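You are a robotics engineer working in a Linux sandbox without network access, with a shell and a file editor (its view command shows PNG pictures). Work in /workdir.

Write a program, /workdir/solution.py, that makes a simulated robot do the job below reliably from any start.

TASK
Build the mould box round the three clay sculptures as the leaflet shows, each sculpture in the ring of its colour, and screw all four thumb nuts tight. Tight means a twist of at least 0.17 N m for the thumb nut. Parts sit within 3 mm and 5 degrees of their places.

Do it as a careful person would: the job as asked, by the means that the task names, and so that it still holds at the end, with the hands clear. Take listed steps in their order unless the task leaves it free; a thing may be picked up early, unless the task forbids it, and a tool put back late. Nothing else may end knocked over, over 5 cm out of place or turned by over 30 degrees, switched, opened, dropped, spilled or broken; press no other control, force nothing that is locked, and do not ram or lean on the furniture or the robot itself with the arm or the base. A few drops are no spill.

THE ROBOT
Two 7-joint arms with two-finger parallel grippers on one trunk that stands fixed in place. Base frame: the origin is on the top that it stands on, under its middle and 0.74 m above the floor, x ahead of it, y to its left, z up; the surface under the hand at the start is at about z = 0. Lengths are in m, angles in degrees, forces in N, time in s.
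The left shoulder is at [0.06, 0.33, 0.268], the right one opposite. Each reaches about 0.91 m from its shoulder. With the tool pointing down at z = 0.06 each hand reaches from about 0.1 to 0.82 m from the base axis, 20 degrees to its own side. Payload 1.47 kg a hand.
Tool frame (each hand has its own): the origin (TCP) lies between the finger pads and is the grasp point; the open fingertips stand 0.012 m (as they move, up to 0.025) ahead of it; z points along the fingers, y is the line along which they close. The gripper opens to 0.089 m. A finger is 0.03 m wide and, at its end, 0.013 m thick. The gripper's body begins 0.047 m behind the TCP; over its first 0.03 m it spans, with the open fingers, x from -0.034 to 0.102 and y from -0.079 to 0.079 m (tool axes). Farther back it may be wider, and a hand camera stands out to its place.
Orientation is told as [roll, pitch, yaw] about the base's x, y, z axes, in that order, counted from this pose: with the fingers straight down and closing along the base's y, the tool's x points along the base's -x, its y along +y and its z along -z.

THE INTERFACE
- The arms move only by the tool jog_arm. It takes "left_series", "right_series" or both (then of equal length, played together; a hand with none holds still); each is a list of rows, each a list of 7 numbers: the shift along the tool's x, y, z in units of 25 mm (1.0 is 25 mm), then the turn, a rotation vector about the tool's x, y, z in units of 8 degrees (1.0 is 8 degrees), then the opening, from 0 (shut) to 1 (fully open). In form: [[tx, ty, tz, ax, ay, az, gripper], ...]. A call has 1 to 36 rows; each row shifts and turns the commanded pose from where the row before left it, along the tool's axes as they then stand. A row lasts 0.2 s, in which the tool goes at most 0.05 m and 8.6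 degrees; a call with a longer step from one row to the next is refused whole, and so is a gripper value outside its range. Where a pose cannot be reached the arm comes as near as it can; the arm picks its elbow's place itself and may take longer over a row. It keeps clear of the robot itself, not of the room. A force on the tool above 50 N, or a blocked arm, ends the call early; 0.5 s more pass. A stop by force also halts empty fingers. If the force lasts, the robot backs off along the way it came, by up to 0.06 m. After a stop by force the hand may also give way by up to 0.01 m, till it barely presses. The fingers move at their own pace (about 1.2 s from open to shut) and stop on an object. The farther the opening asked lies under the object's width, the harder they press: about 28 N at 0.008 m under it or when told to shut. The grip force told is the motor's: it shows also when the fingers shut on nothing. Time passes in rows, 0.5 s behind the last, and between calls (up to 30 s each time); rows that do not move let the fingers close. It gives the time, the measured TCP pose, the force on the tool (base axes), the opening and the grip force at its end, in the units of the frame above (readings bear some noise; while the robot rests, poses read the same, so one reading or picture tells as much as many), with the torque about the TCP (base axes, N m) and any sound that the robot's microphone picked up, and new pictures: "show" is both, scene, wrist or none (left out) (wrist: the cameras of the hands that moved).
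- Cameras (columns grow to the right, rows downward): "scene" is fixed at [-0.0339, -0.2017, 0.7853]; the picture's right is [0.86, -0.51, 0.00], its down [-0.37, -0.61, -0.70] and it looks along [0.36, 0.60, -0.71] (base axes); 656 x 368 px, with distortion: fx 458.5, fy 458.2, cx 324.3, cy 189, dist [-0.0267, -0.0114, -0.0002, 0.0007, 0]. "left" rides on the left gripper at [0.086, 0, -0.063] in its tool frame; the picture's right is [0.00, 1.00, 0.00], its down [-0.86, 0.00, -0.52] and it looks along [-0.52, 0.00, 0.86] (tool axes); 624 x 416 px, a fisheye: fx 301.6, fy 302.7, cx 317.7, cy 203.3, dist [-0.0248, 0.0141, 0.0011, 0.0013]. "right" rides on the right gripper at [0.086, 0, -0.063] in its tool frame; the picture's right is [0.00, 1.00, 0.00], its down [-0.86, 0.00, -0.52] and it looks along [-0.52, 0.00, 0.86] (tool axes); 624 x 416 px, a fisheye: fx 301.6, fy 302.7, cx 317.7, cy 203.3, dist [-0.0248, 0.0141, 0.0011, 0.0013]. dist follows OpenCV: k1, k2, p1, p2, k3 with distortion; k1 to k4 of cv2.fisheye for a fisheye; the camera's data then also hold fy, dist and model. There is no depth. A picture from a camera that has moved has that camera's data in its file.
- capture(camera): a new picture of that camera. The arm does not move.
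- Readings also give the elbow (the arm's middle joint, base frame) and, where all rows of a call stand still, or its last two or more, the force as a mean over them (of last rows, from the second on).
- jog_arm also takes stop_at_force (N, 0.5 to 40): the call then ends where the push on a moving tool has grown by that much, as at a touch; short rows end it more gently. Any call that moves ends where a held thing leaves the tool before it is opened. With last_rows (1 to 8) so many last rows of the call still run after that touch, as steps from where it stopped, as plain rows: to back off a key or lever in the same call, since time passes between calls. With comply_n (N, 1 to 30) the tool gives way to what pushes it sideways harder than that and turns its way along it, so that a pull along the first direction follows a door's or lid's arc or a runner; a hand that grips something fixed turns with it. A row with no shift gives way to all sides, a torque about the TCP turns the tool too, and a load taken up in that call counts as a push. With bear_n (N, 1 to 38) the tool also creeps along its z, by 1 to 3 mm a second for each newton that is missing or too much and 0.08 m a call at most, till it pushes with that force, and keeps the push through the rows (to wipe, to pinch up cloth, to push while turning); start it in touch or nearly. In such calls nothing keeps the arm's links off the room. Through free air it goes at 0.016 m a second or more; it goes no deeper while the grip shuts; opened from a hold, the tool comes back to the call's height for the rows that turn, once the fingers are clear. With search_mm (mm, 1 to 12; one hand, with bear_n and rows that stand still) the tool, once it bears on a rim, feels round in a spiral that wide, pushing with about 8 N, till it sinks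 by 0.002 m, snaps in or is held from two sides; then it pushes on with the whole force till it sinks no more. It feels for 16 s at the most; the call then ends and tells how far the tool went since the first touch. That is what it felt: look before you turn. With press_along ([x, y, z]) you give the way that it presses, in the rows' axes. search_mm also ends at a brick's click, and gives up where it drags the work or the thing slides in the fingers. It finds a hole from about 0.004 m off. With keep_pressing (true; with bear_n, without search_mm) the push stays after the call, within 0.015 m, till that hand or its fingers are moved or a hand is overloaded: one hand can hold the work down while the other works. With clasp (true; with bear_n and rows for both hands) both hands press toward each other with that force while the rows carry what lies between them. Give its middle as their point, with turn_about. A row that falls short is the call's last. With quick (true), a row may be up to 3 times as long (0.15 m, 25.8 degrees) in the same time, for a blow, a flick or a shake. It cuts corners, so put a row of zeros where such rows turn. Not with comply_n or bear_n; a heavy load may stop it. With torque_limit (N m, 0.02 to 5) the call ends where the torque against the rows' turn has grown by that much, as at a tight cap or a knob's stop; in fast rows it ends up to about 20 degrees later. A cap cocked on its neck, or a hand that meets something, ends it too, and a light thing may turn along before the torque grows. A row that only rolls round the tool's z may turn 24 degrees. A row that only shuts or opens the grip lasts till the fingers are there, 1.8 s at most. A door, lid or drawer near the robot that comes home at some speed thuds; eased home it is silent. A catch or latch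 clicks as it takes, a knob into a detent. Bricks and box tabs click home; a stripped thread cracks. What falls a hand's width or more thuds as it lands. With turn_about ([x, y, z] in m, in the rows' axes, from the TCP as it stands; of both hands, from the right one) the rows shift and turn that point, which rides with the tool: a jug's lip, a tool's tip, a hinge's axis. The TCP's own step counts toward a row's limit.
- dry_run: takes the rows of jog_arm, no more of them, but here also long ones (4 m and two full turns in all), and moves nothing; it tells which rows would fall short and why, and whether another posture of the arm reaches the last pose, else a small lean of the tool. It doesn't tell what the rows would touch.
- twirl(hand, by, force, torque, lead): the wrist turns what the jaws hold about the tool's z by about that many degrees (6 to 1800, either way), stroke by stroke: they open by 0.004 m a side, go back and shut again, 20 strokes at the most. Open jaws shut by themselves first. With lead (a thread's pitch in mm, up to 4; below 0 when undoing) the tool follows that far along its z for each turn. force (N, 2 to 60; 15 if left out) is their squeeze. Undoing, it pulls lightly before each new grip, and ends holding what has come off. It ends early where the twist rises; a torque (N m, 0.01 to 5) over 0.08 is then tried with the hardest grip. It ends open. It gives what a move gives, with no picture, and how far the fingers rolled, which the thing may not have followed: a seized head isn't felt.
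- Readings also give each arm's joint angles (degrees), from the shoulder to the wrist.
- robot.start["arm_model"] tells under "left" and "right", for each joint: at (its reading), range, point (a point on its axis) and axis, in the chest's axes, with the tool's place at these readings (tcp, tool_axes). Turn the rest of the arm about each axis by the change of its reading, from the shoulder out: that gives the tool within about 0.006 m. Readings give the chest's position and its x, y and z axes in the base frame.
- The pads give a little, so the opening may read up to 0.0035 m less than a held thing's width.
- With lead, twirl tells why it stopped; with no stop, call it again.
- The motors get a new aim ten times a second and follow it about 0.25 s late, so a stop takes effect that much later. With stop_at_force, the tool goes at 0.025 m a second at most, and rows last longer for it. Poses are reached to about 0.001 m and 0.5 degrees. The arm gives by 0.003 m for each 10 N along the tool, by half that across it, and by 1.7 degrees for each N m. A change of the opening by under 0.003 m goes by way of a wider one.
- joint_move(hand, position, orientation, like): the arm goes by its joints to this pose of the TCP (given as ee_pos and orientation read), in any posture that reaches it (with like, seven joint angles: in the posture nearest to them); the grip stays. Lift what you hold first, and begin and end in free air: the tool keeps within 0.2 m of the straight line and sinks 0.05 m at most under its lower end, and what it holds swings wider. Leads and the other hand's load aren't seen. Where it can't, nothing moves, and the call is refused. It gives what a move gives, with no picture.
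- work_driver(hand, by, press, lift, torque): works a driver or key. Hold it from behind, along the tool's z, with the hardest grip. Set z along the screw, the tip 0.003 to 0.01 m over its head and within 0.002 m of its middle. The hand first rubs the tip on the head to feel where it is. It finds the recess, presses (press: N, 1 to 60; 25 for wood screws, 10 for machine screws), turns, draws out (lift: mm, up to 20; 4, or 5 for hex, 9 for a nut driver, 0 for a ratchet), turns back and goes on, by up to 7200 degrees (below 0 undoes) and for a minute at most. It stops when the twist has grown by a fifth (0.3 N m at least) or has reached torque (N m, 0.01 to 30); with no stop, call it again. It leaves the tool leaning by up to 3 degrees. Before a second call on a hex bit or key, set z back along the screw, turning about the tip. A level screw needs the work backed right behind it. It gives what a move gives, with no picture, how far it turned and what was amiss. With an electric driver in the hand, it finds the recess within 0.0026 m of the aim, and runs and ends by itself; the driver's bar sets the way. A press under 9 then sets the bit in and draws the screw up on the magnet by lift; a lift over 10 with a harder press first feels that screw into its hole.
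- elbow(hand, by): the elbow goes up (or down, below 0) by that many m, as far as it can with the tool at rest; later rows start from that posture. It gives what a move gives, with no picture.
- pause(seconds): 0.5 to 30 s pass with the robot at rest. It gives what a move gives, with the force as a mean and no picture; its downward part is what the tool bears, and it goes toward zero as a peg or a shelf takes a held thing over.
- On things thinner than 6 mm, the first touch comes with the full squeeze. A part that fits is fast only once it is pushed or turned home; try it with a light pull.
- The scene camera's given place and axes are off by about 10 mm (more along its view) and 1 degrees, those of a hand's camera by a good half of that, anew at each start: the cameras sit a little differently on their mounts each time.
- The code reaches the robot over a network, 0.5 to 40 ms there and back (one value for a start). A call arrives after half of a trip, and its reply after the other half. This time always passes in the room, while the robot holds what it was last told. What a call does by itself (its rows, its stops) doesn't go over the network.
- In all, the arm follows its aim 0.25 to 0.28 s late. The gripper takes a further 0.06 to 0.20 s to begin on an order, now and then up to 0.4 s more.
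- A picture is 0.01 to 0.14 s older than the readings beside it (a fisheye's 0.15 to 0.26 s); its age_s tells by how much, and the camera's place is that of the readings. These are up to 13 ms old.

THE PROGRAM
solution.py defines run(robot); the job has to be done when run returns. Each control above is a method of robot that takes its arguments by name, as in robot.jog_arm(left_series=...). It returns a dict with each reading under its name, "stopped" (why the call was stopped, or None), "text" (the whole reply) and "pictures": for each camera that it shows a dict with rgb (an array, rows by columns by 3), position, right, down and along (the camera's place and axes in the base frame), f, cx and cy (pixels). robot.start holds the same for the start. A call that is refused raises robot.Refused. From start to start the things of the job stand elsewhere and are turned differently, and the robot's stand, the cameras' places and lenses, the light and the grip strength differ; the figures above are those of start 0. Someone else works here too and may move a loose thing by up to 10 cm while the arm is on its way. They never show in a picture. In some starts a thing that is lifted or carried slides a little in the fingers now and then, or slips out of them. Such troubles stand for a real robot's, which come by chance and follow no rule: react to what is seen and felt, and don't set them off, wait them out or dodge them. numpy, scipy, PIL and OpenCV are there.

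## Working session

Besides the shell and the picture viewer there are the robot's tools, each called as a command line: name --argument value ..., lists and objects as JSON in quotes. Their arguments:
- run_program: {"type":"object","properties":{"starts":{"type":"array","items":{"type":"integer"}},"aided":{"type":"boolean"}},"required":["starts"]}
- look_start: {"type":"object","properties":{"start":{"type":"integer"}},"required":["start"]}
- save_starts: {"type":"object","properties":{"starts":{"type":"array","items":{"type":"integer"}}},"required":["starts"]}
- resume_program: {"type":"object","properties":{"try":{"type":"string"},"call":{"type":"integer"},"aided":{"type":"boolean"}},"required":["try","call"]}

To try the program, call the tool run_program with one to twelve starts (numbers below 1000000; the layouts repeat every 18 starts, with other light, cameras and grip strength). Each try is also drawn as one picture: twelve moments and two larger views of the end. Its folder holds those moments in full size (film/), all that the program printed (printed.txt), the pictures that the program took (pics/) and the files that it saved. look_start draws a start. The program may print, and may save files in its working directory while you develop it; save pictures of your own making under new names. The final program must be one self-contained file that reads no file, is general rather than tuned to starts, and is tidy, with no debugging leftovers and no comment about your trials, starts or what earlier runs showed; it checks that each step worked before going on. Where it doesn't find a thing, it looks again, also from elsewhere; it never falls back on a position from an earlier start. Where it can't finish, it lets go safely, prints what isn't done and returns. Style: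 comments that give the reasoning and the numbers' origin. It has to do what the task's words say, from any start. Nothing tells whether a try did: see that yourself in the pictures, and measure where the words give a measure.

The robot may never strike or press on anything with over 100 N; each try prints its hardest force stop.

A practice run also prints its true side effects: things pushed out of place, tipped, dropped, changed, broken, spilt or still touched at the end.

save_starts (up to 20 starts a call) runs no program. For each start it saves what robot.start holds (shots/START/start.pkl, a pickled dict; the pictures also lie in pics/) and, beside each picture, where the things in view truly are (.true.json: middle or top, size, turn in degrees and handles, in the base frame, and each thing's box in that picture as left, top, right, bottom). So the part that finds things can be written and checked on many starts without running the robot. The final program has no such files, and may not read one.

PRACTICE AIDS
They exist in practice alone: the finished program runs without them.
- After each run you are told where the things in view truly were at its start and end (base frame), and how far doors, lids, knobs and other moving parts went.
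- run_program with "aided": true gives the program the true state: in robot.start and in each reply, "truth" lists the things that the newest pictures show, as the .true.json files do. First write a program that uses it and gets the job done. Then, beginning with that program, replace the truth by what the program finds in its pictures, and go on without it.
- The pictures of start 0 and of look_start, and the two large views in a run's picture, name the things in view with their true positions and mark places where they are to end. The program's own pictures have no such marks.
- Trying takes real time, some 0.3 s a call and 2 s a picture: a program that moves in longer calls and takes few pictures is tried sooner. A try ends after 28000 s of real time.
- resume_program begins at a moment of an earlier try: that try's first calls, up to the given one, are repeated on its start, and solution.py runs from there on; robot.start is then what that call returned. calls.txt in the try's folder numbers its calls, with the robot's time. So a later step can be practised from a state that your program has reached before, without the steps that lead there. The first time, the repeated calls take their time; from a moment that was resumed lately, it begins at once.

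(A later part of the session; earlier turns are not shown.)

run_program --starts '[131,134,126,128,130,132,133,119,124,125,127,129]'

```text
start 131: the program ran to its end; ended at 1539 s after 852 calls; force stops 0; side effects: none; picture: runs/050_start131/film.png
truly, at the start (base frame, m): mould box base middle [0.252, 0.437, 0.057], turned -105.0 degrees; clay cottage middle [0.137, 0.259, 0.028], turned -84.0 degrees; clay pumpkin middle [0.152, 0.192, 0.017], turned -91.0 degrees; clay acorn middle [0.075, 0.194, 0.019], turned -102.0 degrees; corner post middle [0.407, 0.277, 0.048], turned -86.0 degrees; corner post middle [0.411, 0.225, 0.048], turned -86.0 degrees; corner post middle [0.414, 0.173, 0.048], turned -86.0 degrees; corner post middle [0.418, 0.122, 0.048], turned -86.0 degrees; short wall middle [0.125, 0.672, 0.045], turned -73.0 degrees; short wall middle [0.165, 0.684, 0.045], turned -73.0 degrees; long wall middle [0.205, 0.696, 0.045], turned -73.0 degrees; long wall middle [0.246, 0.709, 0.045], turned -73.0 degrees; clamp frame middle [0.434, 0.708, 0.018], turned -57.0 degrees; pouring funnel middle [0.281, 0.225, 0.039], turned -86.0 degrees; depth pin middle [0.286, 0.145, 0.031], turned -86.0 degrees; thumb nut middle [0.344, 0.279, 0.015], turned -86.0 degrees
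truly, at the end (base frame, m): mould box base middle [0.272, 0.444, 0.057], turned -104.0 degrees; clay cottage middle [0.283, 0.48, 0.042], turned -67.0 degrees; clay pumpkin middle [0.249, 0.434, 0.031], turned -61.0 degrees; clay acorn middle [0.284, 0.398, 0.033], turned -58.0 degrees; corner post middle [0.242, 0.532, 0.054], turned -100.0 degrees; corner post middle [0.342, 0.507, 0.054], turned 166.0 degrees; corner post middle [0.203, 0.381, 0.054], turned -20.0 degrees; corner post middle [0.303, 0.356, 0.054], turned 74.0 degrees; short wall middle [0.292, 0.52, 0.054], turned 166.0 degrees; short wall middle [0.253, 0.368, 0.054], turned 166.0 degrees; long wall middle [0.323, 0.432, 0.054], turned -104.0 degrees; long wall middle [0.223, 0.456, 0.054], turned -104.0 degrees; clamp frame middle [0.272, 0.444, 0.098], turned -105.0 degrees; pouring funnel middle [0.234, 0.4, 0.109], turned -45.0 degrees; depth pin middle [0.311, 0.487, 0.101], turned -14.0 degrees; thumb nut middle [0.304, 0.356, 0.109], turned -102.0 degrees
The mould box is built.

start 134: the program ran to its end; ended at 1579 s after 801 calls; force stops 0; side effects: none; picture: runs/050_start134/film.png
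truly, at the start (base frame, m): mould box base middle [0.307, 0.423, 0.057], turned -98.0 degrees; clay cottage middle [0.169, 0.348, 0.028], turned -93.0 degrees; clay pumpkin middle [0.217, 0.186, 0.017], turned -54.0 degrees; clay acorn middle [0.139, 0.214, 0.019], turned -84.0 degrees; corner post middle [0.413, 0.268, 0.048], turned -90.0 degrees; corner post middle [0.413, 0.216, 0.048], turned -90.0 degrees; corner post middle [0.413, 0.164, 0.048], turned -90.0 degrees; corner post middle [0.413, 0.112, 0.048], turned -90.0 degrees; short wall middle [0.121, 0.702, 0.045], turned -103.0 degrees; short wall middle [0.162, 0.693, 0.045], turned -103.0 degrees; long wall middle [0.203, 0.684, 0.045], turned -103.0 degrees; long wall middle [0.244, 0.675, 0.045], turned -103.0 degrees; clamp frame middle [0.424, 0.685, 0.018], turned -110.0 degrees; pouring funnel middle [0.283, 0.225, 0.039], turned -90.0 degrees; depth pin middle [0.283, 0.145, 0.031], turned -90.0 degrees; thumb nut middle [0.35, 0.274, 0.015], turned -90.0 degrees
truly, at the end (base frame, m): mould box base middle [0.302, 0.422, 0.057], turned -99.0 degrees; clay cottage middle [0.31, 0.459, 0.042], turned -176.0 degrees; clay pumpkin middle [0.28, 0.409, 0.031], turned -67.0 degrees; clay acorn middle [0.318, 0.378, 0.033], turned -70.0 degrees; corner post middle [0.263, 0.508, 0.054], turned -99.0 degrees; corner post middle [0.366, 0.492, 0.054], turned 173.0 degrees; corner post middle [0.239, 0.353, 0.054], turned -10.0 degrees; corner post middle [0.342, 0.337, 0.054], turned 79.0 degrees; short wall middle [0.314, 0.499, 0.054], turned 171.0 degrees; short wall middle [0.291, 0.345, 0.054], turned 172.0 degrees; long wall middle [0.251, 0.431, 0.054], turned -99.0 degrees; long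 wall middle [0.355, 0.415, 0.054], turned -99.0 degrees; clamp frame middle [0.303, 0.422, 0.098], turned -98.0 degrees; pouring funnel middle [0.269, 0.374, 0.109], turned -55.0 degrees; depth pin middle [0.336, 0.47, 0.101], turned -39.0 degrees; thumb nut middle [0.239, 0.353, 0.109], turned -40.0 degrees
The mould box is built.

start 126: the program ran to its end; ended at 1466 s after 803 calls; force stops 0; side effects: none; picture: runs/050_start126/film.png
truly, at the start (base frame, m): mould box base middle [0.265, 0.441, 0.057], turned -92.0 degrees; clay cottage middle [0.208, 0.282, 0.028], turned -103.0 degrees; clay pumpkin middle [0.102, 0.194, 0.017], turned -81.0 degrees; clay acorn middle [0.168, 0.142, 0.019], turned -71.0 degrees; corner post middle [0.447, 0.272, 0.048], turned -99.0 degrees; corner post middle [0.439, 0.221, 0.048], turned -99.0 degrees; corner post middle [0.431, 0.17, 0.048], turned -99.0 degrees; corner post middle [0.422, 0.118, 0.048], turned -99.0 degrees; short wall middle [0.112, 0.708, 0.045], turned -118.0 degrees; short wall middle [0.149, 0.688, 0.045], turned -118.0 degrees; long wall middle [0.186, 0.668, 0.045], turned -118.0 degrees; long wall middle [0.223, 0.648, 0.045], turned -118.0 degrees; clamp frame middle [0.427, 0.683, 0.018], turned -106.0 degrees; pouring funnel middle [0.312, 0.25, 0.039], turned -99.0 degrees; depth pin middle [0.299, 0.172, 0.031], turned -99.0 degrees; thumb nut middle [0.386, 0.288, 0.015], turned -99.0 degrees
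truly, at the end (base frame, m): mould box base middle [0.26, 0.439, 0.057], turned -93.0 degrees; clay cottage middle [0.264, 0.477, 0.042], turned -153.0 degrees; clay pumpkin middle [0.239, 0.424, 0.031], turned -38.0 degrees; clay acorn middle [0.28, 0.396, 0.033], turned -55.0 degrees; corner post middle [0.212, 0.52, 0.054], turned -97.0 degrees; corner post middle [0.316, 0.514, 0.054], turned 178.0 degrees; corner post middle [0.203, 0.364, 0.054], turned -2.0 degrees; corner post middle [0.308, 0.358, 0.054], turned 86.0 degrees; short wall middle [0.256, 0.361, 0.054], turned 177.0 degrees; short wall middle [0.264, 0.516, 0.054], turned 177.0 degrees; long wall middle [0.207, 0.441, 0.054], turned -93.0 degrees; long wall middle [0.312, 0.436, 0.054], turned -93.0 degrees; clamp frame middle [0.26, 0.439, 0.098], turned -93.0 degrees; pouring funnel middle [0.232, 0.388, 0.109], turned -62.0 degrees; depth pin middle [0.289, 0.489, 0.101], turned -48.0 degrees; thumb nut middle [0.204, 0.364, 0.109], turned -141.0 degrees
The mould box is built.

start 128: the program ran to its end; ended at 1455 s after 839 calls; force stops 0; side effects: none; picture: runs/050_start128/film.png
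truly, at the start (base frame, m): mould box base middle [0.268, 0.436, 0.057], turned -97.0 degrees; clay cottage middle [0.167, 0.279, 0.028], turned -82.0 degrees; clay pumpkin middle [0.117, 0.193, 0.017], turned -116.0 degrees; clay acorn middle [0.146, 0.133, 0.019], turned -104.0 degrees; corner post middle [0.403, 0.281, 0.048], turned -84.0 degrees; corner post middle [0.409, 0.23, 0.048], turned -84.0 degrees; corner post middle [0.415, 0.178, 0.048], turned -84.0 degrees; corner post middle [0.421, 0.126, 0.048], turned -84.0 degrees; short wall middle [0.187, 0.649, 0.045], turned -88.0 degrees; short wall middle [0.229, 0.65, 0.045], turned -88.0 degrees; long wall middle [0.271, 0.652, 0.045], turned -88.0 degrees; long wall middle [0.313, 0.653, 0.045], turned -88.0 degrees; clamp frame middle [0.467, 0.68, 0.018], turned -104.0 degrees; pouring funnel middle [0.279, 0.224, 0.039], turned -84.0 degrees; depth pin middle [0.288, 0.145, 0.031], turned -84.0 degrees; thumb nut middle [0.34, 0.28, 0.015], turned -84.0 degrees
truly, at the end (base frame, m): mould box base middle [0.267, 0.436, 0.057], turned -97.0 degrees; clay cottage middle [0.273, 0.473, 0.042], turned -131.0 degrees; clay pumpkin middle [0.245, 0.422, 0.031], turned -73.0 degrees; clay acorn middle [0.283, 0.392, 0.033], turned -56.0 degrees; corner post middle [0.224, 0.52, 0.054], turned -97.0 degrees; corner post middle [0.328, 0.507, 0.054], turned 172.0 degrees; corner post middle [0.206, 0.365, 0.054], turned -5.0 degrees; corner post middle [0.309, 0.352, 0.054], turned 84.0 degrees; short wall middle [0.276, 0.514, 0.054], turned 174.0 degrees; short wall middle [0.258, 0.358, 0.054], turned 173.0 degrees; long wall middle [0.318, 0.429, 0.054], turned -97.0 degrees; long wall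 middle [0.215, 0.443, 0.054], turned -97.0 degrees; clamp frame middle [0.267, 0.435, 0.098], turned -97.0 degrees; pouring funnel middle [0.235, 0.386, 0.109], turned -53.0 degrees; depth pin middle [0.299, 0.483, 0.101], turned -22.0 degrees; thumb nut middle [0.206, 0.364, 0.109], turned -121.0 degrees
corner post: stopped in row 11 (left hand): the held thing left the tool; the commanded pose is now the measured one
The mould box is built.

start 130: the program ran to its end; ended at 1354 s after 749 calls; force stops 0; side effects: none; picture: runs/050_start130/film.png
truly, at the start (base frame, m): mould box base middle [0.318, 0.447, 0.057], turned -93.0 degrees; clay cottage middle [0.17, 0.371, 0.028], turned -121.0 degrees; clay pumpkin middle [0.222, 0.196, 0.017], turned -121.0 degrees; clay acorn middle [0.137, 0.194, 0.019], turned -51.0 degrees; corner post middle [0.416, 0.277, 0.048], turned -88.0 degrees; corner post middle [0.418, 0.225, 0.048], turned -88.0 degrees; corner post middle [0.42, 0.173, 0.048], turned -88.0 degrees; corner post middle [0.422, 0.121, 0.048], turned -88.0 degrees; short wall middle [0.158, 0.68, 0.045], turned -100.0 degrees; short wall middle [0.199, 0.672, 0.045], turned -100.0 degrees; long wall middle [0.24, 0.665, 0.045], turned -100.0 degrees; long wall middle [0.282, 0.658, 0.045], turned -100.0 degrees; clamp frame middle [0.431, 0.701, 0.018], turned -83.0 degrees; pouring funnel middle [0.288, 0.229, 0.039], turned -88.0 degrees; depth pin middle [0.291, 0.149, 0.031], turned -88.0 degrees; thumb nut middle [0.353, 0.28, 0.015], turned -88.0 degrees
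truly, at the end (base frame, m): mould box base middle [0.315, 0.445, 0.057], turned -95.0 degrees; clay cottage middle [0.32, 0.482, 0.042], turned 114.0 degrees; clay pumpkin middle [0.293, 0.431, 0.031], turned 173.0 degrees; clay acorn middle [0.333, 0.401, 0.033], turned 25.0 degrees; corner post middle [0.27, 0.527, 0.054], turned -93.0 degrees; corner post middle [0.373, 0.518, 0.054], turned 174.0 degrees; corner post middle [0.256, 0.372, 0.054], turned -8.0 degrees; corner post middle [0.359, 0.362, 0.054], turned 90.0 degrees; short wall middle [0.307, 0.367, 0.054], turned 174.0 degrees; short wall middle [0.322, 0.522, 0.054], turned 175.0 degrees; long wall middle [0.263, 0.449, 0.054], turned -95.0 degrees; long wall middle [0.365, 0.441, 0.054], turned -96.0 degrees; clamp frame middle [0.315, 0.445, 0.098], turned -95.0 degrees; pouring funnel middle [0.285, 0.396, 0.109], turned -51.0 degrees; depth pin middle [0.346, 0.495, 0.101], turned -18.0 degrees; thumb nut middle [0.27, 0.527, 0.109], turned -41.0 degrees
The mould box is built.

start 132: the program ran to its end; ended at 1282 s after 736 calls; force stops 0; side effects: none; picture: runs/050_start132/film.png
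truly, at the start (base frame, m): mould box base middle [0.286, 0.415, 0.057], turned -95.0 degrees; clay cottage middle [0.142, 0.244, 0.028], turned -89.0 degrees; clay pumpkin middle [0.225, 0.269, 0.017], turned -84.0 degrees; clay acorn middle [0.207, 0.103, 0.019], turned -71.0 degrees; corner post middle [0.413, 0.268, 0.048], turned -90.0 degrees; corner post middle [0.413, 0.216, 0.048], turned -90.0 degrees; corner post middle [0.413, 0.164, 0.048], turned -90.0 degrees; corner post middle [0.413, 0.112, 0.048], turned -90.0 degrees; short wall middle [0.15, 0.675, 0.045], turned -111.0 degrees; short wall middle [0.189, 0.66, 0.045], turned -111.0 degrees; long wall middle [0.228, 0.645, 0.045], turned -111.0 degrees; long wall middle [0.268, 0.63, 0.045], turned -111.0 degrees; clamp frame middle [0.441, 0.713, 0.018], turned -111.0 degrees; pouring funnel middle [0.283, 0.225, 0.039], turned -90.0 degrees; depth pin middle [0.283, 0.145, 0.031], turned -90.0 degrees; thumb nut middle [0.35, 0.274, 0.015], turned -90.0 degrees
truly, at the end (base frame, m): mould box base middle [0.284, 0.416, 0.057], turned -95.0 degrees; clay cottage middle [0.289, 0.454, 0.042], turned -141.0 degrees; clay pumpkin middle [0.263, 0.402, 0.031], turned -75.0 degrees; clay acorn middle [0.303, 0.372, 0.033], turned -63.0 degrees; corner post middle [0.238, 0.498, 0.054], turned -96.0 degrees; corner post middle [0.343, 0.49, 0.054], turned 175.0 degrees; corner post middle [0.225, 0.343, 0.054], turned -6.0 degrees; corner post middle [0.329, 0.334, 0.054], turned 89.0 degrees; short wall middle [0.291, 0.494, 0.054], turned 175.0 degrees; short wall middle [0.277, 0.338, 0.054], turned 175.0 degrees; long wall middle [0.336, 0.413, 0.054], turned -95.0 degrees; long wall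 middle [0.232, 0.421, 0.054], turned -95.0 degrees; clamp frame middle [0.284, 0.416, 0.098], turned -95.0 degrees; pouring funnel middle [0.254, 0.366, 0.109], turned -80.0 degrees; depth pin middle [0.315, 0.465, 0.101], turned -35.0 degrees; thumb nut middle [0.226, 0.343, 0.109], turned -84.0 degrees
The mould box is built.

start 133: the program ran to its end; ended at 1412 s after 787 calls; force stops 0; side effects: none; picture: runs/050_start133/film.png
truly, at the start (base frame, m): mould box base middle [0.31, 0.431, 0.057], turned -96.0 degrees; clay cottage middle [0.165, 0.304, 0.028], turned -97.0 degrees; clay pumpkin middle [0.214, 0.175, 0.017], turned -104.0 degrees; clay acorn middle [0.143, 0.193, 0.019], turned -85.0 degrees; corner post middle [0.441, 0.283, 0.048], turned -90.0 degrees; corner post middle [0.442, 0.231, 0.048], turned -90.0 degrees; corner post middle [0.442, 0.179, 0.048], turned -90.0 degrees; corner post middle [0.442, 0.127, 0.048], turned -90.0 degrees; short wall middle [0.13, 0.681, 0.045], turned -84.0 degrees; short wall middle [0.172, 0.686, 0.045], turned -84.0 degrees; long wall middle [0.214, 0.69, 0.045], turned -84.0 degrees; long wall middle [0.256, 0.694, 0.045], turned -84.0 degrees; clamp frame middle [0.449, 0.686, 0.018], turned -60.0 degrees; pouring funnel middle [0.312, 0.238, 0.039], turned -90.0 degrees; depth pin middle [0.312, 0.158, 0.031], turned -90.0 degrees; thumb nut middle [0.378, 0.288, 0.015], turned -90.0 degrees
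truly, at the end (base frame, m): mould box base middle [0.309, 0.432, 0.057], turned -96.0 degrees; clay cottage middle [0.316, 0.469, 0.042], turned 165.0 degrees; clay pumpkin middle [0.288, 0.418, 0.031], turned 2.0 degrees; clay acorn middle [0.327, 0.387, 0.033], turned -4.0 degrees; corner post middle [0.266, 0.515, 0.054], turned -96.0 degrees; corner post middle [0.369, 0.503, 0.054], turned 170.0 degrees; corner post middle [0.249, 0.36, 0.054], turned -8.0 degrees; corner post middle [0.352, 0.349, 0.054], turned 84.0 degrees; short wall middle [0.301, 0.354, 0.054], turned 174.0 degrees; short wall middle [0.318, 0.51, 0.054], turned 174.0 degrees; long wall middle [0.258, 0.437, 0.054], turned -96.0 degrees; long wall middle [0.36, 0.426, 0.054], turned -96.0 degrees; clamp frame middle [0.31, 0.432, 0.098], turned -96.0 degrees; pouring funnel middle [0.279, 0.383, 0.109], turned -82.0 degrees; depth pin middle [0.342, 0.481, 0.101], turned -37.0 degrees; thumb nut middle [0.266, 0.515, 0.109], turned -157.0 degrees
The mould box is built.

start 119: the program ran to its end; ended at 1267 s after 733 calls; force stops 0; side effects: none; picture: runs/050_start119/film.png
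truly, at the start (base frame, m): mould box base middle [0.309, 0.441, 0.057], turned -95.0 degrees; clay cottage middle [0.167, 0.288, 0.028], turned -88.0 degrees; clay pumpkin middle [0.188, 0.182, 0.017], turned -92.0 degrees; clay acorn middle [0.218, 0.131, 0.019], turned -105.0 degrees; corner post middle [0.414, 0.292, 0.048], turned -91.0 degrees; corner post middle [0.413, 0.24, 0.048], turned -91.0 degrees; corner post middle [0.412, 0.188, 0.048], turned -91.0 degrees; corner post middle [0.411, 0.136, 0.048], turned -91.0 degrees; short wall middle [0.108, 0.658, 0.045], turned -59.0 degrees; short wall middle [0.144, 0.679, 0.045], turned -59.0 degrees; long wall middle [0.18, 0.701, 0.045], turned -59.0 degrees; long wall middle [0.216, 0.723, 0.045], turned -59.0 degrees; clamp frame middle [0.442, 0.679, 0.018], turned -88.0 degrees; pouring funnel middle [0.284, 0.251, 0.039], turned -91.0 degrees; depth pin middle [0.282, 0.171, 0.031], turned -91.0 degrees; thumb nut middle [0.352, 0.299, 0.015], turned -91.0 degrees
truly, at the end (base frame, m): mould box base middle [0.307, 0.441, 0.057], turned -95.0 degrees; clay cottage middle [0.313, 0.479, 0.042], turned 175.0 degrees; clay pumpkin middle [0.286, 0.427, 0.031], turned -70.0 degrees; clay acorn middle [0.325, 0.397, 0.033], turned -103.0 degrees; corner post middle [0.262, 0.523, 0.054], turned -91.0 degrees; corner post middle [0.366, 0.514, 0.054], turned 176.0 degrees; corner post middle [0.248, 0.368, 0.054], turned -6.0 degrees; corner post middle [0.352, 0.359, 0.054], turned 84.0 degrees; short wall middle [0.3, 0.363, 0.054], turned 175.0 degrees; short wall middle [0.314, 0.519, 0.054], turned 175.0 degrees; long wall middle [0.256, 0.446, 0.054], turned -95.0 degrees; long wall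 middle [0.359, 0.437, 0.054], turned -95.0 degrees; clamp frame middle [0.308, 0.442, 0.098], turned -95.0 degrees; pouring funnel middle [0.278, 0.393, 0.109], turned -64.0 degrees; depth pin middle [0.339, 0.491, 0.101], turned -35.0 degrees; thumb nut middle [0.262, 0.524, 0.109], turned 4.0 degrees
The mould box is built.

start 124: the program ran to its end; ended at 1740 s after 924 calls; force stops 0; side effects: none; picture: runs/050_start124/film.png
truly, at the start (base frame, m): mould box base middle [0.327, 0.435, 0.057], turned -85.0 degrees; clay cottage middle [0.161, 0.263, 0.028], turned -86.0 degrees; clay pumpkin middle [0.235, 0.21, 0.017], turned -56.0 degrees; clay acorn middle [0.215, 0.088, 0.019], turned -87.0 degrees; corner post middle [0.443, 0.285, 0.048], turned -88.0 degrees; corner post middle [0.445, 0.233, 0.048], turned -88.0 degrees; corner post middle [0.447, 0.182, 0.048], turned -88.0 degrees; corner post middle [0.449, 0.13, 0.048], turned -88.0 degrees; short wall middle [0.118, 0.722, 0.045], turned -123.0 degrees; short wall middle [0.153, 0.7, 0.045], turned -123.0 degrees; long wall middle [0.188, 0.677, 0.045], turned -123.0 degrees; long wall middle [0.224, 0.654, 0.045], turned -123.0 degrees; clamp frame middle [0.413, 0.697, 0.018], turned -119.0 degrees; pouring funnel middle [0.315, 0.238, 0.039], turned -88.0 degrees; depth pin middle [0.318, 0.158, 0.031], turned -88.0 degrees; thumb nut middle [0.38, 0.289, 0.015], turned -88.0 degrees
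truly, at the end (base frame, m): mould box base middle [0.322, 0.435, 0.057], turned -87.0 degrees; clay cottage middle [0.322, 0.473, 0.042], turned -139.0 degrees; clay pumpkin middle [0.303, 0.418, 0.031], turned -61.0 degrees; clay acorn middle [0.347, 0.395, 0.033], turned -9.0 degrees; corner post middle [0.265, 0.51, 0.054], turned -87.0 degrees; corner post middle [0.369, 0.516, 0.054], turned -177.0 degrees; corner post middle [0.378, 0.36, 0.054], turned 92.0 degrees; corner post middle [0.274, 0.354, 0.054], turned 2.0 degrees; short wall middle [0.316, 0.513, 0.054], turned -177.0 degrees; short wall middle [0.327, 0.357, 0.054], turned -176.0 degrees; long wall middle [0.374, 0.438, 0.054], turned -87.0 degrees; long wall middle [0.27, 0.432, 0.054], turned -86.0 degrees; clamp frame middle [0.321, 0.435, 0.098], turned -87.0 degrees; pouring funnel middle [0.299, 0.381, 0.109], turned -68.0 degrees; depth pin middle [0.344, 0.488, 0.101], turned -26.0 degrees; thumb nut middle [0.265, 0.51, 0.109], turned -74.0 degrees
corner post: stopped in row 8 (left hand): the held thing left the tool; the commanded pose is now the measured one
thumb nut: the grip on the thumb nut is 0 mm wide
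thumb nut: the thumb nut is not where it was
The mould box is built.

start 125: the program ran to its end; ended at 1368 s after 778 calls; force stops 0; side effects: none; picture: runs/050_start125/film.png
truly, at the start (base frame, m): mould box base middle [0.269, 0.431, 0.057], turned -80.0 degrees; clay cottage middle [0.209, 0.251, 0.028], turned -76.0 degrees; clay pumpkin middle [0.088, 0.221, 0.017], turned -99.0 degrees; clay acorn middle [0.088, 0.164, 0.019], turned -64.0 degrees; corner post middle [0.416, 0.267, 0.048], turned -92.0 degrees; corner post middle [0.415, 0.215, 0.048], turned -92.0 degrees; corner post middle [0.413, 0.163, 0.048], turned -92.0 degrees; corner post middle [0.411, 0.111, 0.048], turned -92.0 degrees; short wall middle [0.177, 0.713, 0.045], turned -117.0 degrees; short wall middle [0.214, 0.694, 0.045], turned -117.0 degrees; long wall middle [0.252, 0.674, 0.045], turned -117.0 degrees; long wall middle [0.289, 0.655, 0.045], turned -117.0 degrees; clamp frame middle [0.504, 0.669, 0.018], turned -72.0 degrees; pouring funnel middle [0.285, 0.228, 0.039], turned -92.0 degrees; depth pin middle [0.283, 0.148, 0.031], turned -92.0 degrees; thumb nut middle [0.353, 0.275, 0.015], turned -92.0 degrees
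truly, at the end (base frame, m): mould box base middle [0.267, 0.429, 0.057], turned -80.0 degrees; clay cottage middle [0.263, 0.467, 0.042], turned -97.0 degrees; clay pumpkin middle [0.25, 0.409, 0.031], turned -36.0 degrees; corner post middle [0.305, 0.515, 0.054], turned -170.0 degrees; corner post middle [0.203, 0.497, 0.054], turned -77.0 degrees; corner post middle [0.23, 0.343, 0.054], turned 5.0 degrees; corner post middle [0.332, 0.361, 0.054], turned 100.0 degrees; short wall middle [0.254, 0.506, 0.054], turned -170.0 degrees; short wall middle [0.281, 0.352, 0.054], turned -170.0 degrees; long wall middle [0.319, 0.438, 0.054], turned -80.0 degrees; long wall middle [0.217, 0.421, 0.054], turned -80.0 degrees; clamp frame middle [0.268, 0.429, 0.098], turned -80.0 degrees; pouring funnel middle [0.251, 0.372, 0.109], turned -64.0 degrees; depth pin middle [0.284, 0.484, 0.101], turned -19.0 degrees; thumb nut middle [0.23, 0.343, 0.109], turned -130.0 degrees; thumb nut middle [0.332, 0.361, 0.109], turned -107.0 degrees
acorn: the fingers touched something above the acorn
The mould box is built.

start 127: the program ran to its end; ended at 2276 s after 1149 calls; force stops 0; side effects: none; picture: runs/050_start127/film.png
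truly, at the start (base frame, m): mould box base middle [0.347, 0.433, 0.057], turned -100.0 degrees; clay cottage middle [0.193, 0.29, 0.028], turned -89.0 degrees; clay pumpkin middle [0.108, 0.209, 0.017], turned -60.0 degrees; clay acorn middle [0.198, 0.166, 0.019], turned -79.0 degrees; corner post middle [0.409, 0.275, 0.048], turned -90.0 degrees; corner post middle [0.409, 0.223, 0.048], turned -90.0 degrees; corner post middle [0.409, 0.171, 0.048], turned -90.0 degrees; corner post middle [0.409, 0.119, 0.048], turned -90.0 degrees; short wall middle [0.171, 0.707, 0.045], turned -100.0 degrees; short wall middle [0.212, 0.699, 0.045], turned -100.0 degrees; long wall middle [0.253, 0.692, 0.045], turned -100.0 degrees; long wall middle [0.295, 0.685, 0.045], turned -100.0 degrees; clamp frame middle [0.456, 0.67, 0.018], turned -78.0 degrees; pouring funnel middle [0.279, 0.232, 0.039], turned -90.0 degrees; depth pin middle [0.279, 0.152, 0.031], turned -90.0 degrees; thumb nut middle [0.346, 0.281, 0.015], turned -90.0 degrees
truly, at the end (base frame, m): mould box base middle [0.341, 0.433, 0.057], turned -102.0 degrees; clay cottage middle [0.352, 0.469, 0.042], turned 167.0 degrees; clay pumpkin middle [0.319, 0.421, 0.031], turned -38.0 degrees; clay acorn middle [0.354, 0.387, 0.033], turned -64.0 degrees; corner post middle [0.307, 0.52, 0.054], turned -102.0 degrees; corner post middle [0.409, 0.498, 0.054], turned 169.0 degrees; corner post middle [0.376, 0.345, 0.054], turned 76.0 degrees; corner post middle [0.274, 0.367, 0.054], turned -13.0 degrees; short wall middle [0.324, 0.356, 0.054], turned 168.0 degrees; short wall middle [0.358, 0.509, 0.054], turned 168.0 degrees; long wall middle [0.291, 0.443, 0.054], turned -102.0 degrees; long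 wall middle [0.392, 0.421, 0.054], turned -102.0 degrees; clamp frame middle [0.341, 0.434, 0.098], turned -102.0 degrees; pouring funnel middle [0.304, 0.388, 0.109], turned -44.0 degrees; depth pin middle [0.378, 0.479, 0.101], turned -28.0 degrees; thumb nut middle [0.307, 0.52, 0.109], turned -54.0 degrees
pumpkin: out of reach
corner post: stopped in row 16 (left hand): the held thing left the tool; the commanded pose is now the measured one
corner post: no way was found to grip the corner post
corner post: no way was found to grip the corner post
corner post: no way was found to grip the corner post
corner post: no way was found to grip the corner post
corner post: no way was found to grip the corner post
corner post: no way was found to grip the corner post
corner post: no way was found to grip the corner post
thumb nut: stopped in row 7 (left hand): the held thing left the tool; the commanded pose is now the measured one
The mould box is built.

start 129: the program ran to its end; ended at 1518 s after 847 calls; force stops 0; side effects: none; picture: runs/050_start129/film.png
truly, at the start (base frame, m): mould box base middle [0.292, 0.422, 0.057], turned -87.0 degrees; clay cottage middle [0.151, 0.262, 0.028], turned -56.0 degrees; clay pumpkin middle [0.167, 0.185, 0.017], turned -62.0 degrees; clay acorn middle [0.215, 0.117, 0.019], turned -77.0 degrees; corner post middle [0.413, 0.268, 0.048], turned -90.0 degrees; corner post middle [0.413, 0.216, 0.048], turned -90.0 degrees; corner post middle [0.413, 0.164, 0.048], turned -90.0 degrees; corner post middle [0.413, 0.112, 0.048], turned -90.0 degrees; short wall middle [0.175, 0.644, 0.045], turned -69.0 degrees; short wall middle [0.215, 0.659, 0.045], turned -69.0 degrees; long wall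 middle [0.254, 0.674, 0.045], turned -69.0 degrees; long wall middle [0.293, 0.689, 0.045], turned -69.0 degrees; clamp frame middle [0.456, 0.671, 0.018], turned -84.0 degrees; pouring funnel middle [0.283, 0.225, 0.039], turned -90.0 degrees; depth pin middle [0.283, 0.145, 0.031], turned -90.0 degrees; thumb nut middle [0.35, 0.274, 0.015], turned -90.0 degrees
truly, at the end (base frame, m): mould box base middle [0.291, 0.422, 0.057], turned -88.0 degrees; clay cottage middle [0.291, 0.46, 0.042], turned -88.0 degrees; clay pumpkin middle [0.272, 0.405, 0.031], turned -21.0 degrees; clay acorn middle [0.315, 0.381, 0.033], turned 37.0 degrees; corner post middle [0.236, 0.497, 0.054], turned -82.0 degrees; corner post middle [0.339, 0.502, 0.054], turned -177.0 degrees; corner post middle [0.243, 0.342, 0.054], turned -3.0 degrees; corner post middle [0.346, 0.346, 0.054], turned 90.0 degrees; short wall middle [0.294, 0.344, 0.054], turned -177.0 degrees; short wall middle [0.288, 0.5, 0.054], turned -178.0 degrees; long wall middle [0.343, 0.424, 0.054], turned -87.0 degrees; long wall middle [0.24, 0.42, 0.054], turned -88.0 degrees; clamp frame middle [0.29, 0.422, 0.098], turned -87.0 degrees; pouring funnel middle [0.266, 0.369, 0.109], turned -59.0 degrees; depth pin middle [0.314, 0.475, 0.101], turned -28.0 degrees; thumb nut middle [0.242, 0.342, 0.109], turned -38.0 degrees
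acorn: the grip on the acorn is 0 mm wide
thumb nut: stopped in row 10 (left hand): the held thing left the tool; the commanded pose is now the measured one
The mould box is built.
```

```bash
cd /workdir; ls runs | tail -14; ls runs/050_start131; cp solution.py dev/sol_050.py; cp -r dev/src dev/src_050 2>/dev/null; cat dev/fin.py; cat dev/fin2.py
```

```text
049_start104
049_start113
050_start119
050_start124
050_start125
050_start126
050_start127
050_start128
050_start129
050_start130
050_start131
050_start132
050_start133
050_start134
calls.txt
film
film.png
pics
printed.txt
solution.py
import sys,glob,json,cv2,numpy as np
# last two hand pictures of each try
ims=[]
for r in sys.argv[1:]:
    fs=sorted(glob.glob(f'/workdir/runs/{r}/pics/*left.png'),key=lambda f:int(f.split('/')[-1].split('_')[0]))
    col=[]
    for f in fs[-2:]:
        im=cv2.imread(f); h=cv2.cvtColor(im,cv2.COLOR_BGR2HSV); m=((h[...,0]>155)&(h[...,0]<172)&(h[...,1]>70)).astype(np.uint8)
        n,l,st,c=cv2.connectedComponentsWithStats(cv2.dilate(m,np.ones((9,9),np.uint8))); i=1+st[1:,4].argmax(); x,y=st[i,0]+st[i,2]//2,st[i,1]+st[i,3]//2
        p=cv2.copyMakeBorder(im,160,160,160,160,0)[y:y+320,x:x+320].copy(); cv2.putText(p,r.split('start')[1],(4,18),0,.6,(0,255,0),2); col.append(p)
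    ims.append(np.vstack(col))
cv2.imwrite('/workdir/v/a.png',np.hstack(ims))
import sys,glob,json,cv2,numpy as np
# the box before the frame goes on: run:x,y ...
def proj(j,p):
    q=(np.array(p)-j['position'])@np.array([j['right'],j['down'],j['along']]).T; r=np.hypot(*q[:2]); t=np.arctan2(r,q[2]); return (q[:2]/r*t*j['f']+[j['cx'],j['cy']]).astype(int),np.linalg.norm(q)
ims=[]
for a in sys.argv[1:]:
    r,p=a.split(':'); p=[*map(float,p.split(',')),0.04]
    tw=[int(l.split()[0]) for l in open(f'/workdir/runs/{r}/calls.txt') if 'twirl' in l][0]
    fs=sorted(glob.glob(f'/workdir/runs/{r}/pics/*left.png'),key=lambda f:int(f.split('/')[-1].split('_')[0])); got=[]
    for f in fs:
        if int(f.split('/')[-1].split('_')[0])>tw: break
        j=json.load(open(f[:-3]+'json')); (x,y),d=proj(j,p)
        if d<.3 and 150<x<470 and 60<y<330:
            c=cv2.copyMakeBorder(cv2.imread(f),130,130,130,130,0)[y:y+260,x:x+260].copy(); h=cv2.cvtColor(c,cv2.COLOR_BGR2HSV)
            if ((h[...,0]>155)&(h[...,0]<172)&(h[...,1]>70)).mean()<.03: cv2.putText(c,r.split('start')[1],(4,18),0,.6,(0,255,0),2); got.append(c)
    ims.append(np.vstack([got[-1],got[-9]]))
cv2.imwrite('/workdir/v/a.png',np.hstack(ims))
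```

View /workdir/runs/050_start131/film.png

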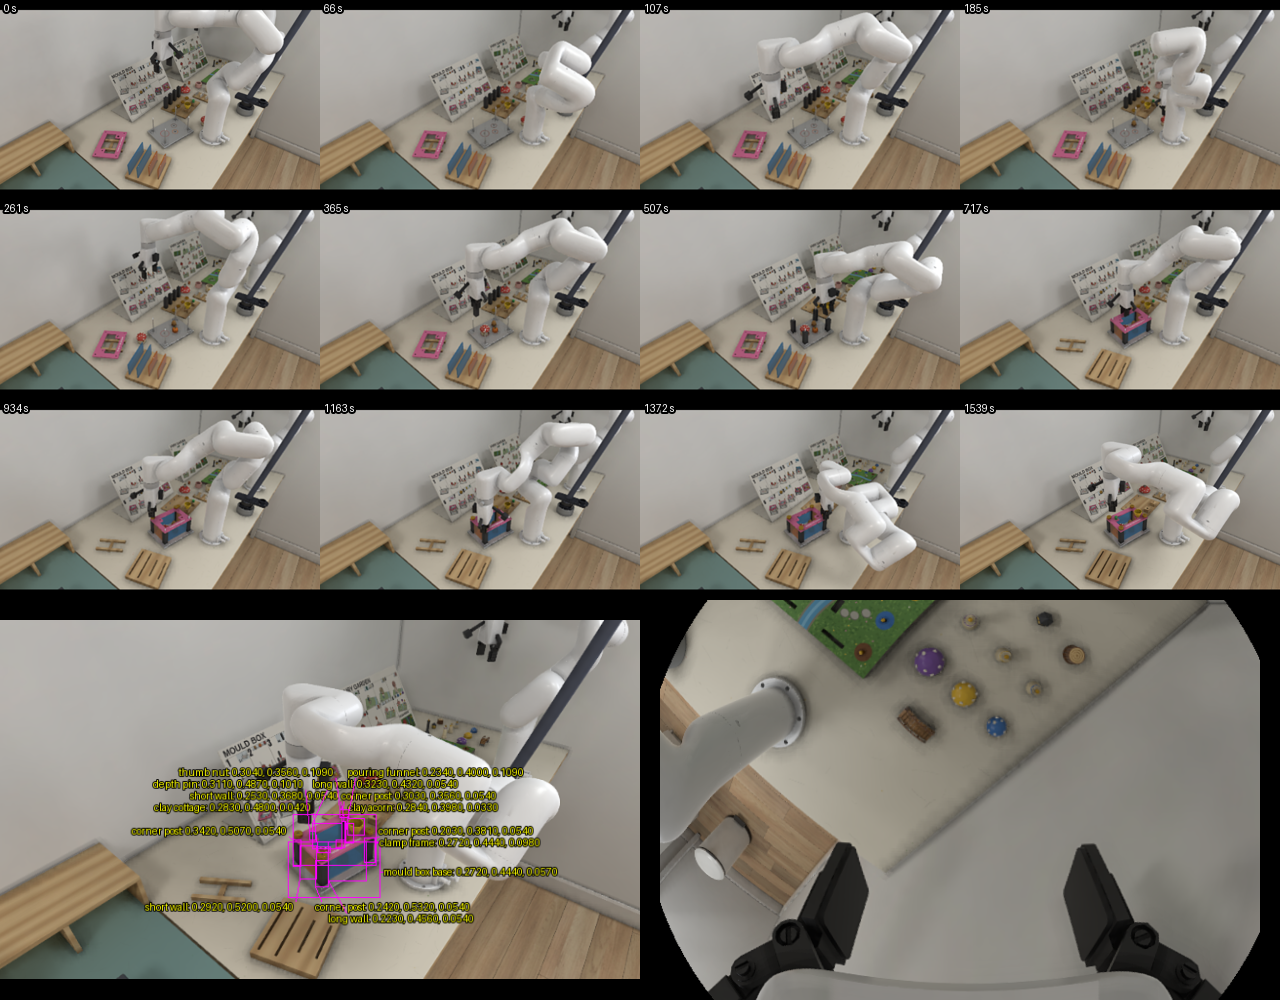

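```bash
cd /workdir/dev; python3 fin.py 050_start131 050_start134 050_start126 050_start128 050_start130 050_start132; cp ../v/a.png ../v/f1.png; python3 fin.py 050_start133 050_start119 050_start124 050_start125 050_start127 050_start129; cp ../v/a.png ../v/f2.png; for r in ../runs/050_*; do echo $r; cat $r/printed.txt | tail -25; done
```

```text
../runs/050_start119
The mould box is built.
../runs/050_start124
corner post: stopped in row 8 (left hand): the held thing left the tool; the commanded pose is now the measured one
thumb nut: the grip on the thumb nut is 0 mm wide
thumb nut: the thumb nut is not where it was
The mould box is built.
../runs/050_start125
acorn: the fingers touched something above the acorn
The mould box is built.
../runs/050_start126
The mould box is built.
../runs/050_start127
pumpkin: out of reach
corner post: stopped in row 16 (left hand): the held thing left the tool; the commanded pose is now the measured one
corner post: no way was found to grip the corner post
corner post: no way was found to grip the corner post
corner post: no way was found to grip the corner post
corner post: no way was found to grip the corner post
corner post: no way was found to grip the corner post
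corner post: no way was found to grip the corner post
corner post: no way was found to grip the corner post
thumb nut: stopped in row 7 (left hand): the held thing left the tool; the commanded pose is now the measured one
The mould box is built.
../runs/050_start128
corner post: stopped in row 11 (left hand): the held thing left the tool; the commanded pose is now the measured one
The mould box is built.
../runs/050_start129
acorn: the grip on the acorn is 0 mm wide
thumb nut: stopped in row 10 (left hand): the held thing left the tool; the commanded pose is now the measured one
The mould box is built.
../runs/050_start130
The mould box is built.
../runs/050_start131
The mould box is built.
../runs/050_start132
The mould box is built.
../runs/050_start133
The mould box is built.
../runs/050_start134
The mould box is built.
```

View /workdir/v/f1.png

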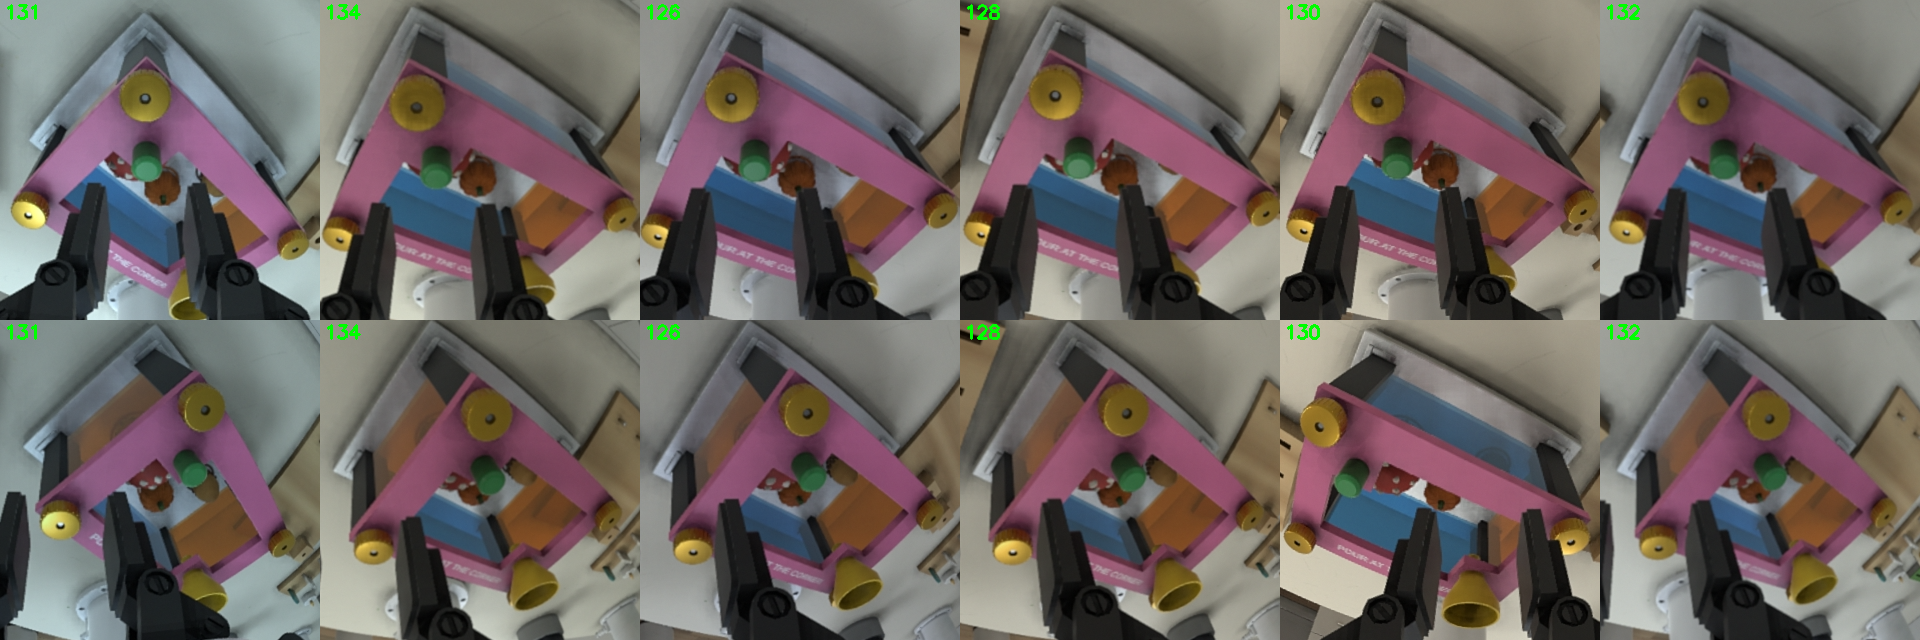

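View /workdir/v/f2.png

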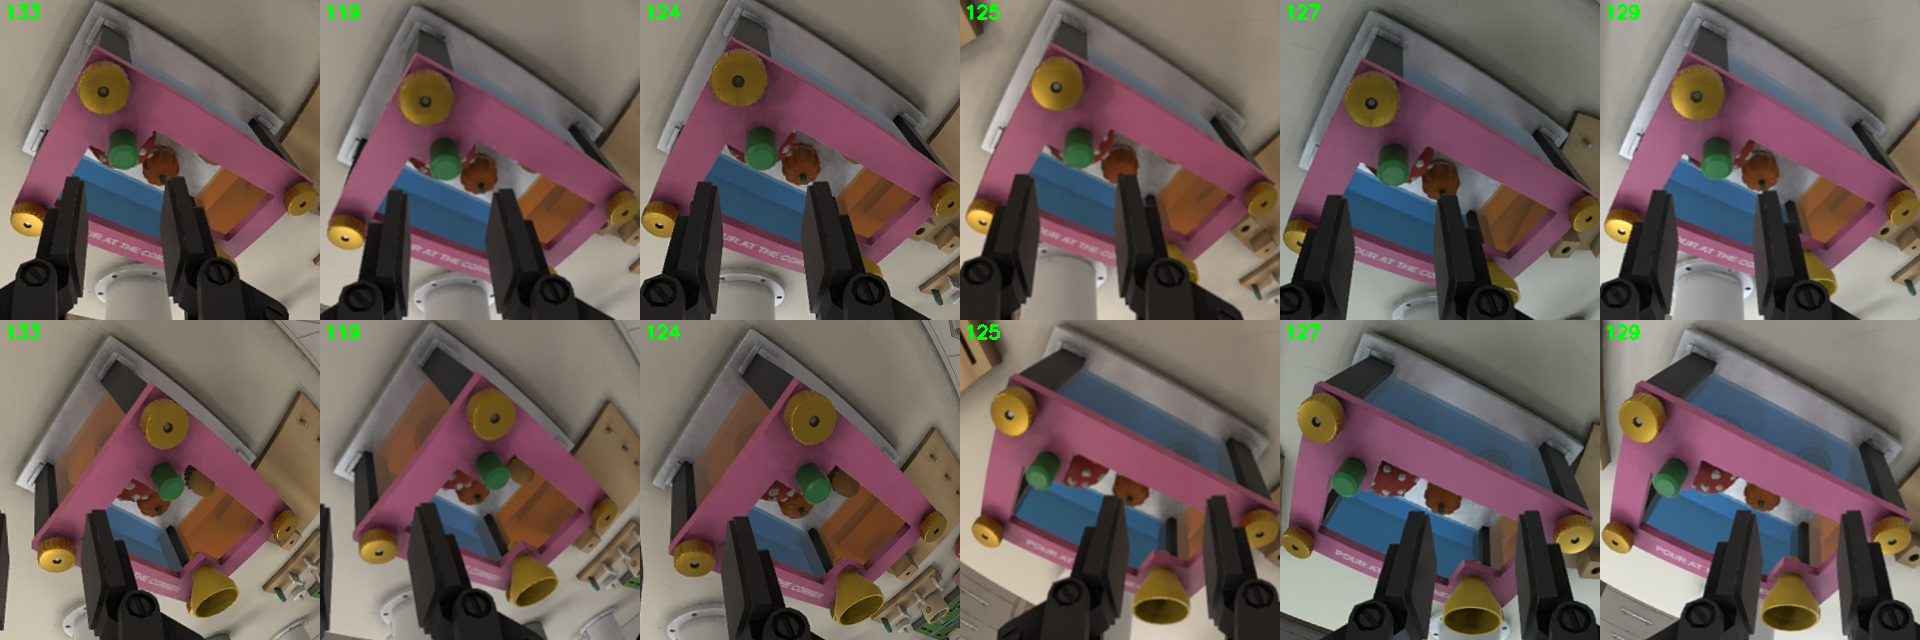

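```bash
cd /workdir/dev; python3 fin2.py 050_start125:0.267,0.429 050_start127:0.341,0.433 050_start129:0.291,0.422 050_start130:0.315,0.445 050_start124:0.322,0.435 050_start131:0.252,0.437; grep twirl ../runs/050_start131/calls.txt | cut -c1-260; head -5 ../runs/050_start131/calls.txt | cut -c1-300; for r in ../runs/050_*; do echo $r $(grep -c twirl $r/calls.txt) $(grep -ci "thud\|crack" $r/calls.txt); done
```

```text
509 855.5 s twirl
512 870.0 s twirl
515 884.2 s twirl
600 1030.9 s twirl
603 1048.4 s twirl
606 1062.7 s twirl
682 1201.8 s twirl
685 1217.1 s twirl
688 1237.5 s twirl
787 1420.5 s twirl
790 1448.8 s twirl
793 1465.8 s twirl
1 0.8 s jog_arm
2 4.4 s joint_move
3 7.0 s jog_arm
4 7.1 s dry_run
5 11.6 s jog_arm
../runs/050_start119 12 0
../runs/050_start124 13 0
../runs/050_start125 12 0
../runs/050_start126 13 0
../runs/050_start127 14 0
../runs/050_start128 12 0
../runs/050_start129 14 0
../runs/050_start130 12 0
../runs/050_start131 12 0
../runs/050_start132 12 0
../runs/050_start133 13 0
../runs/050_start134 15 0
```

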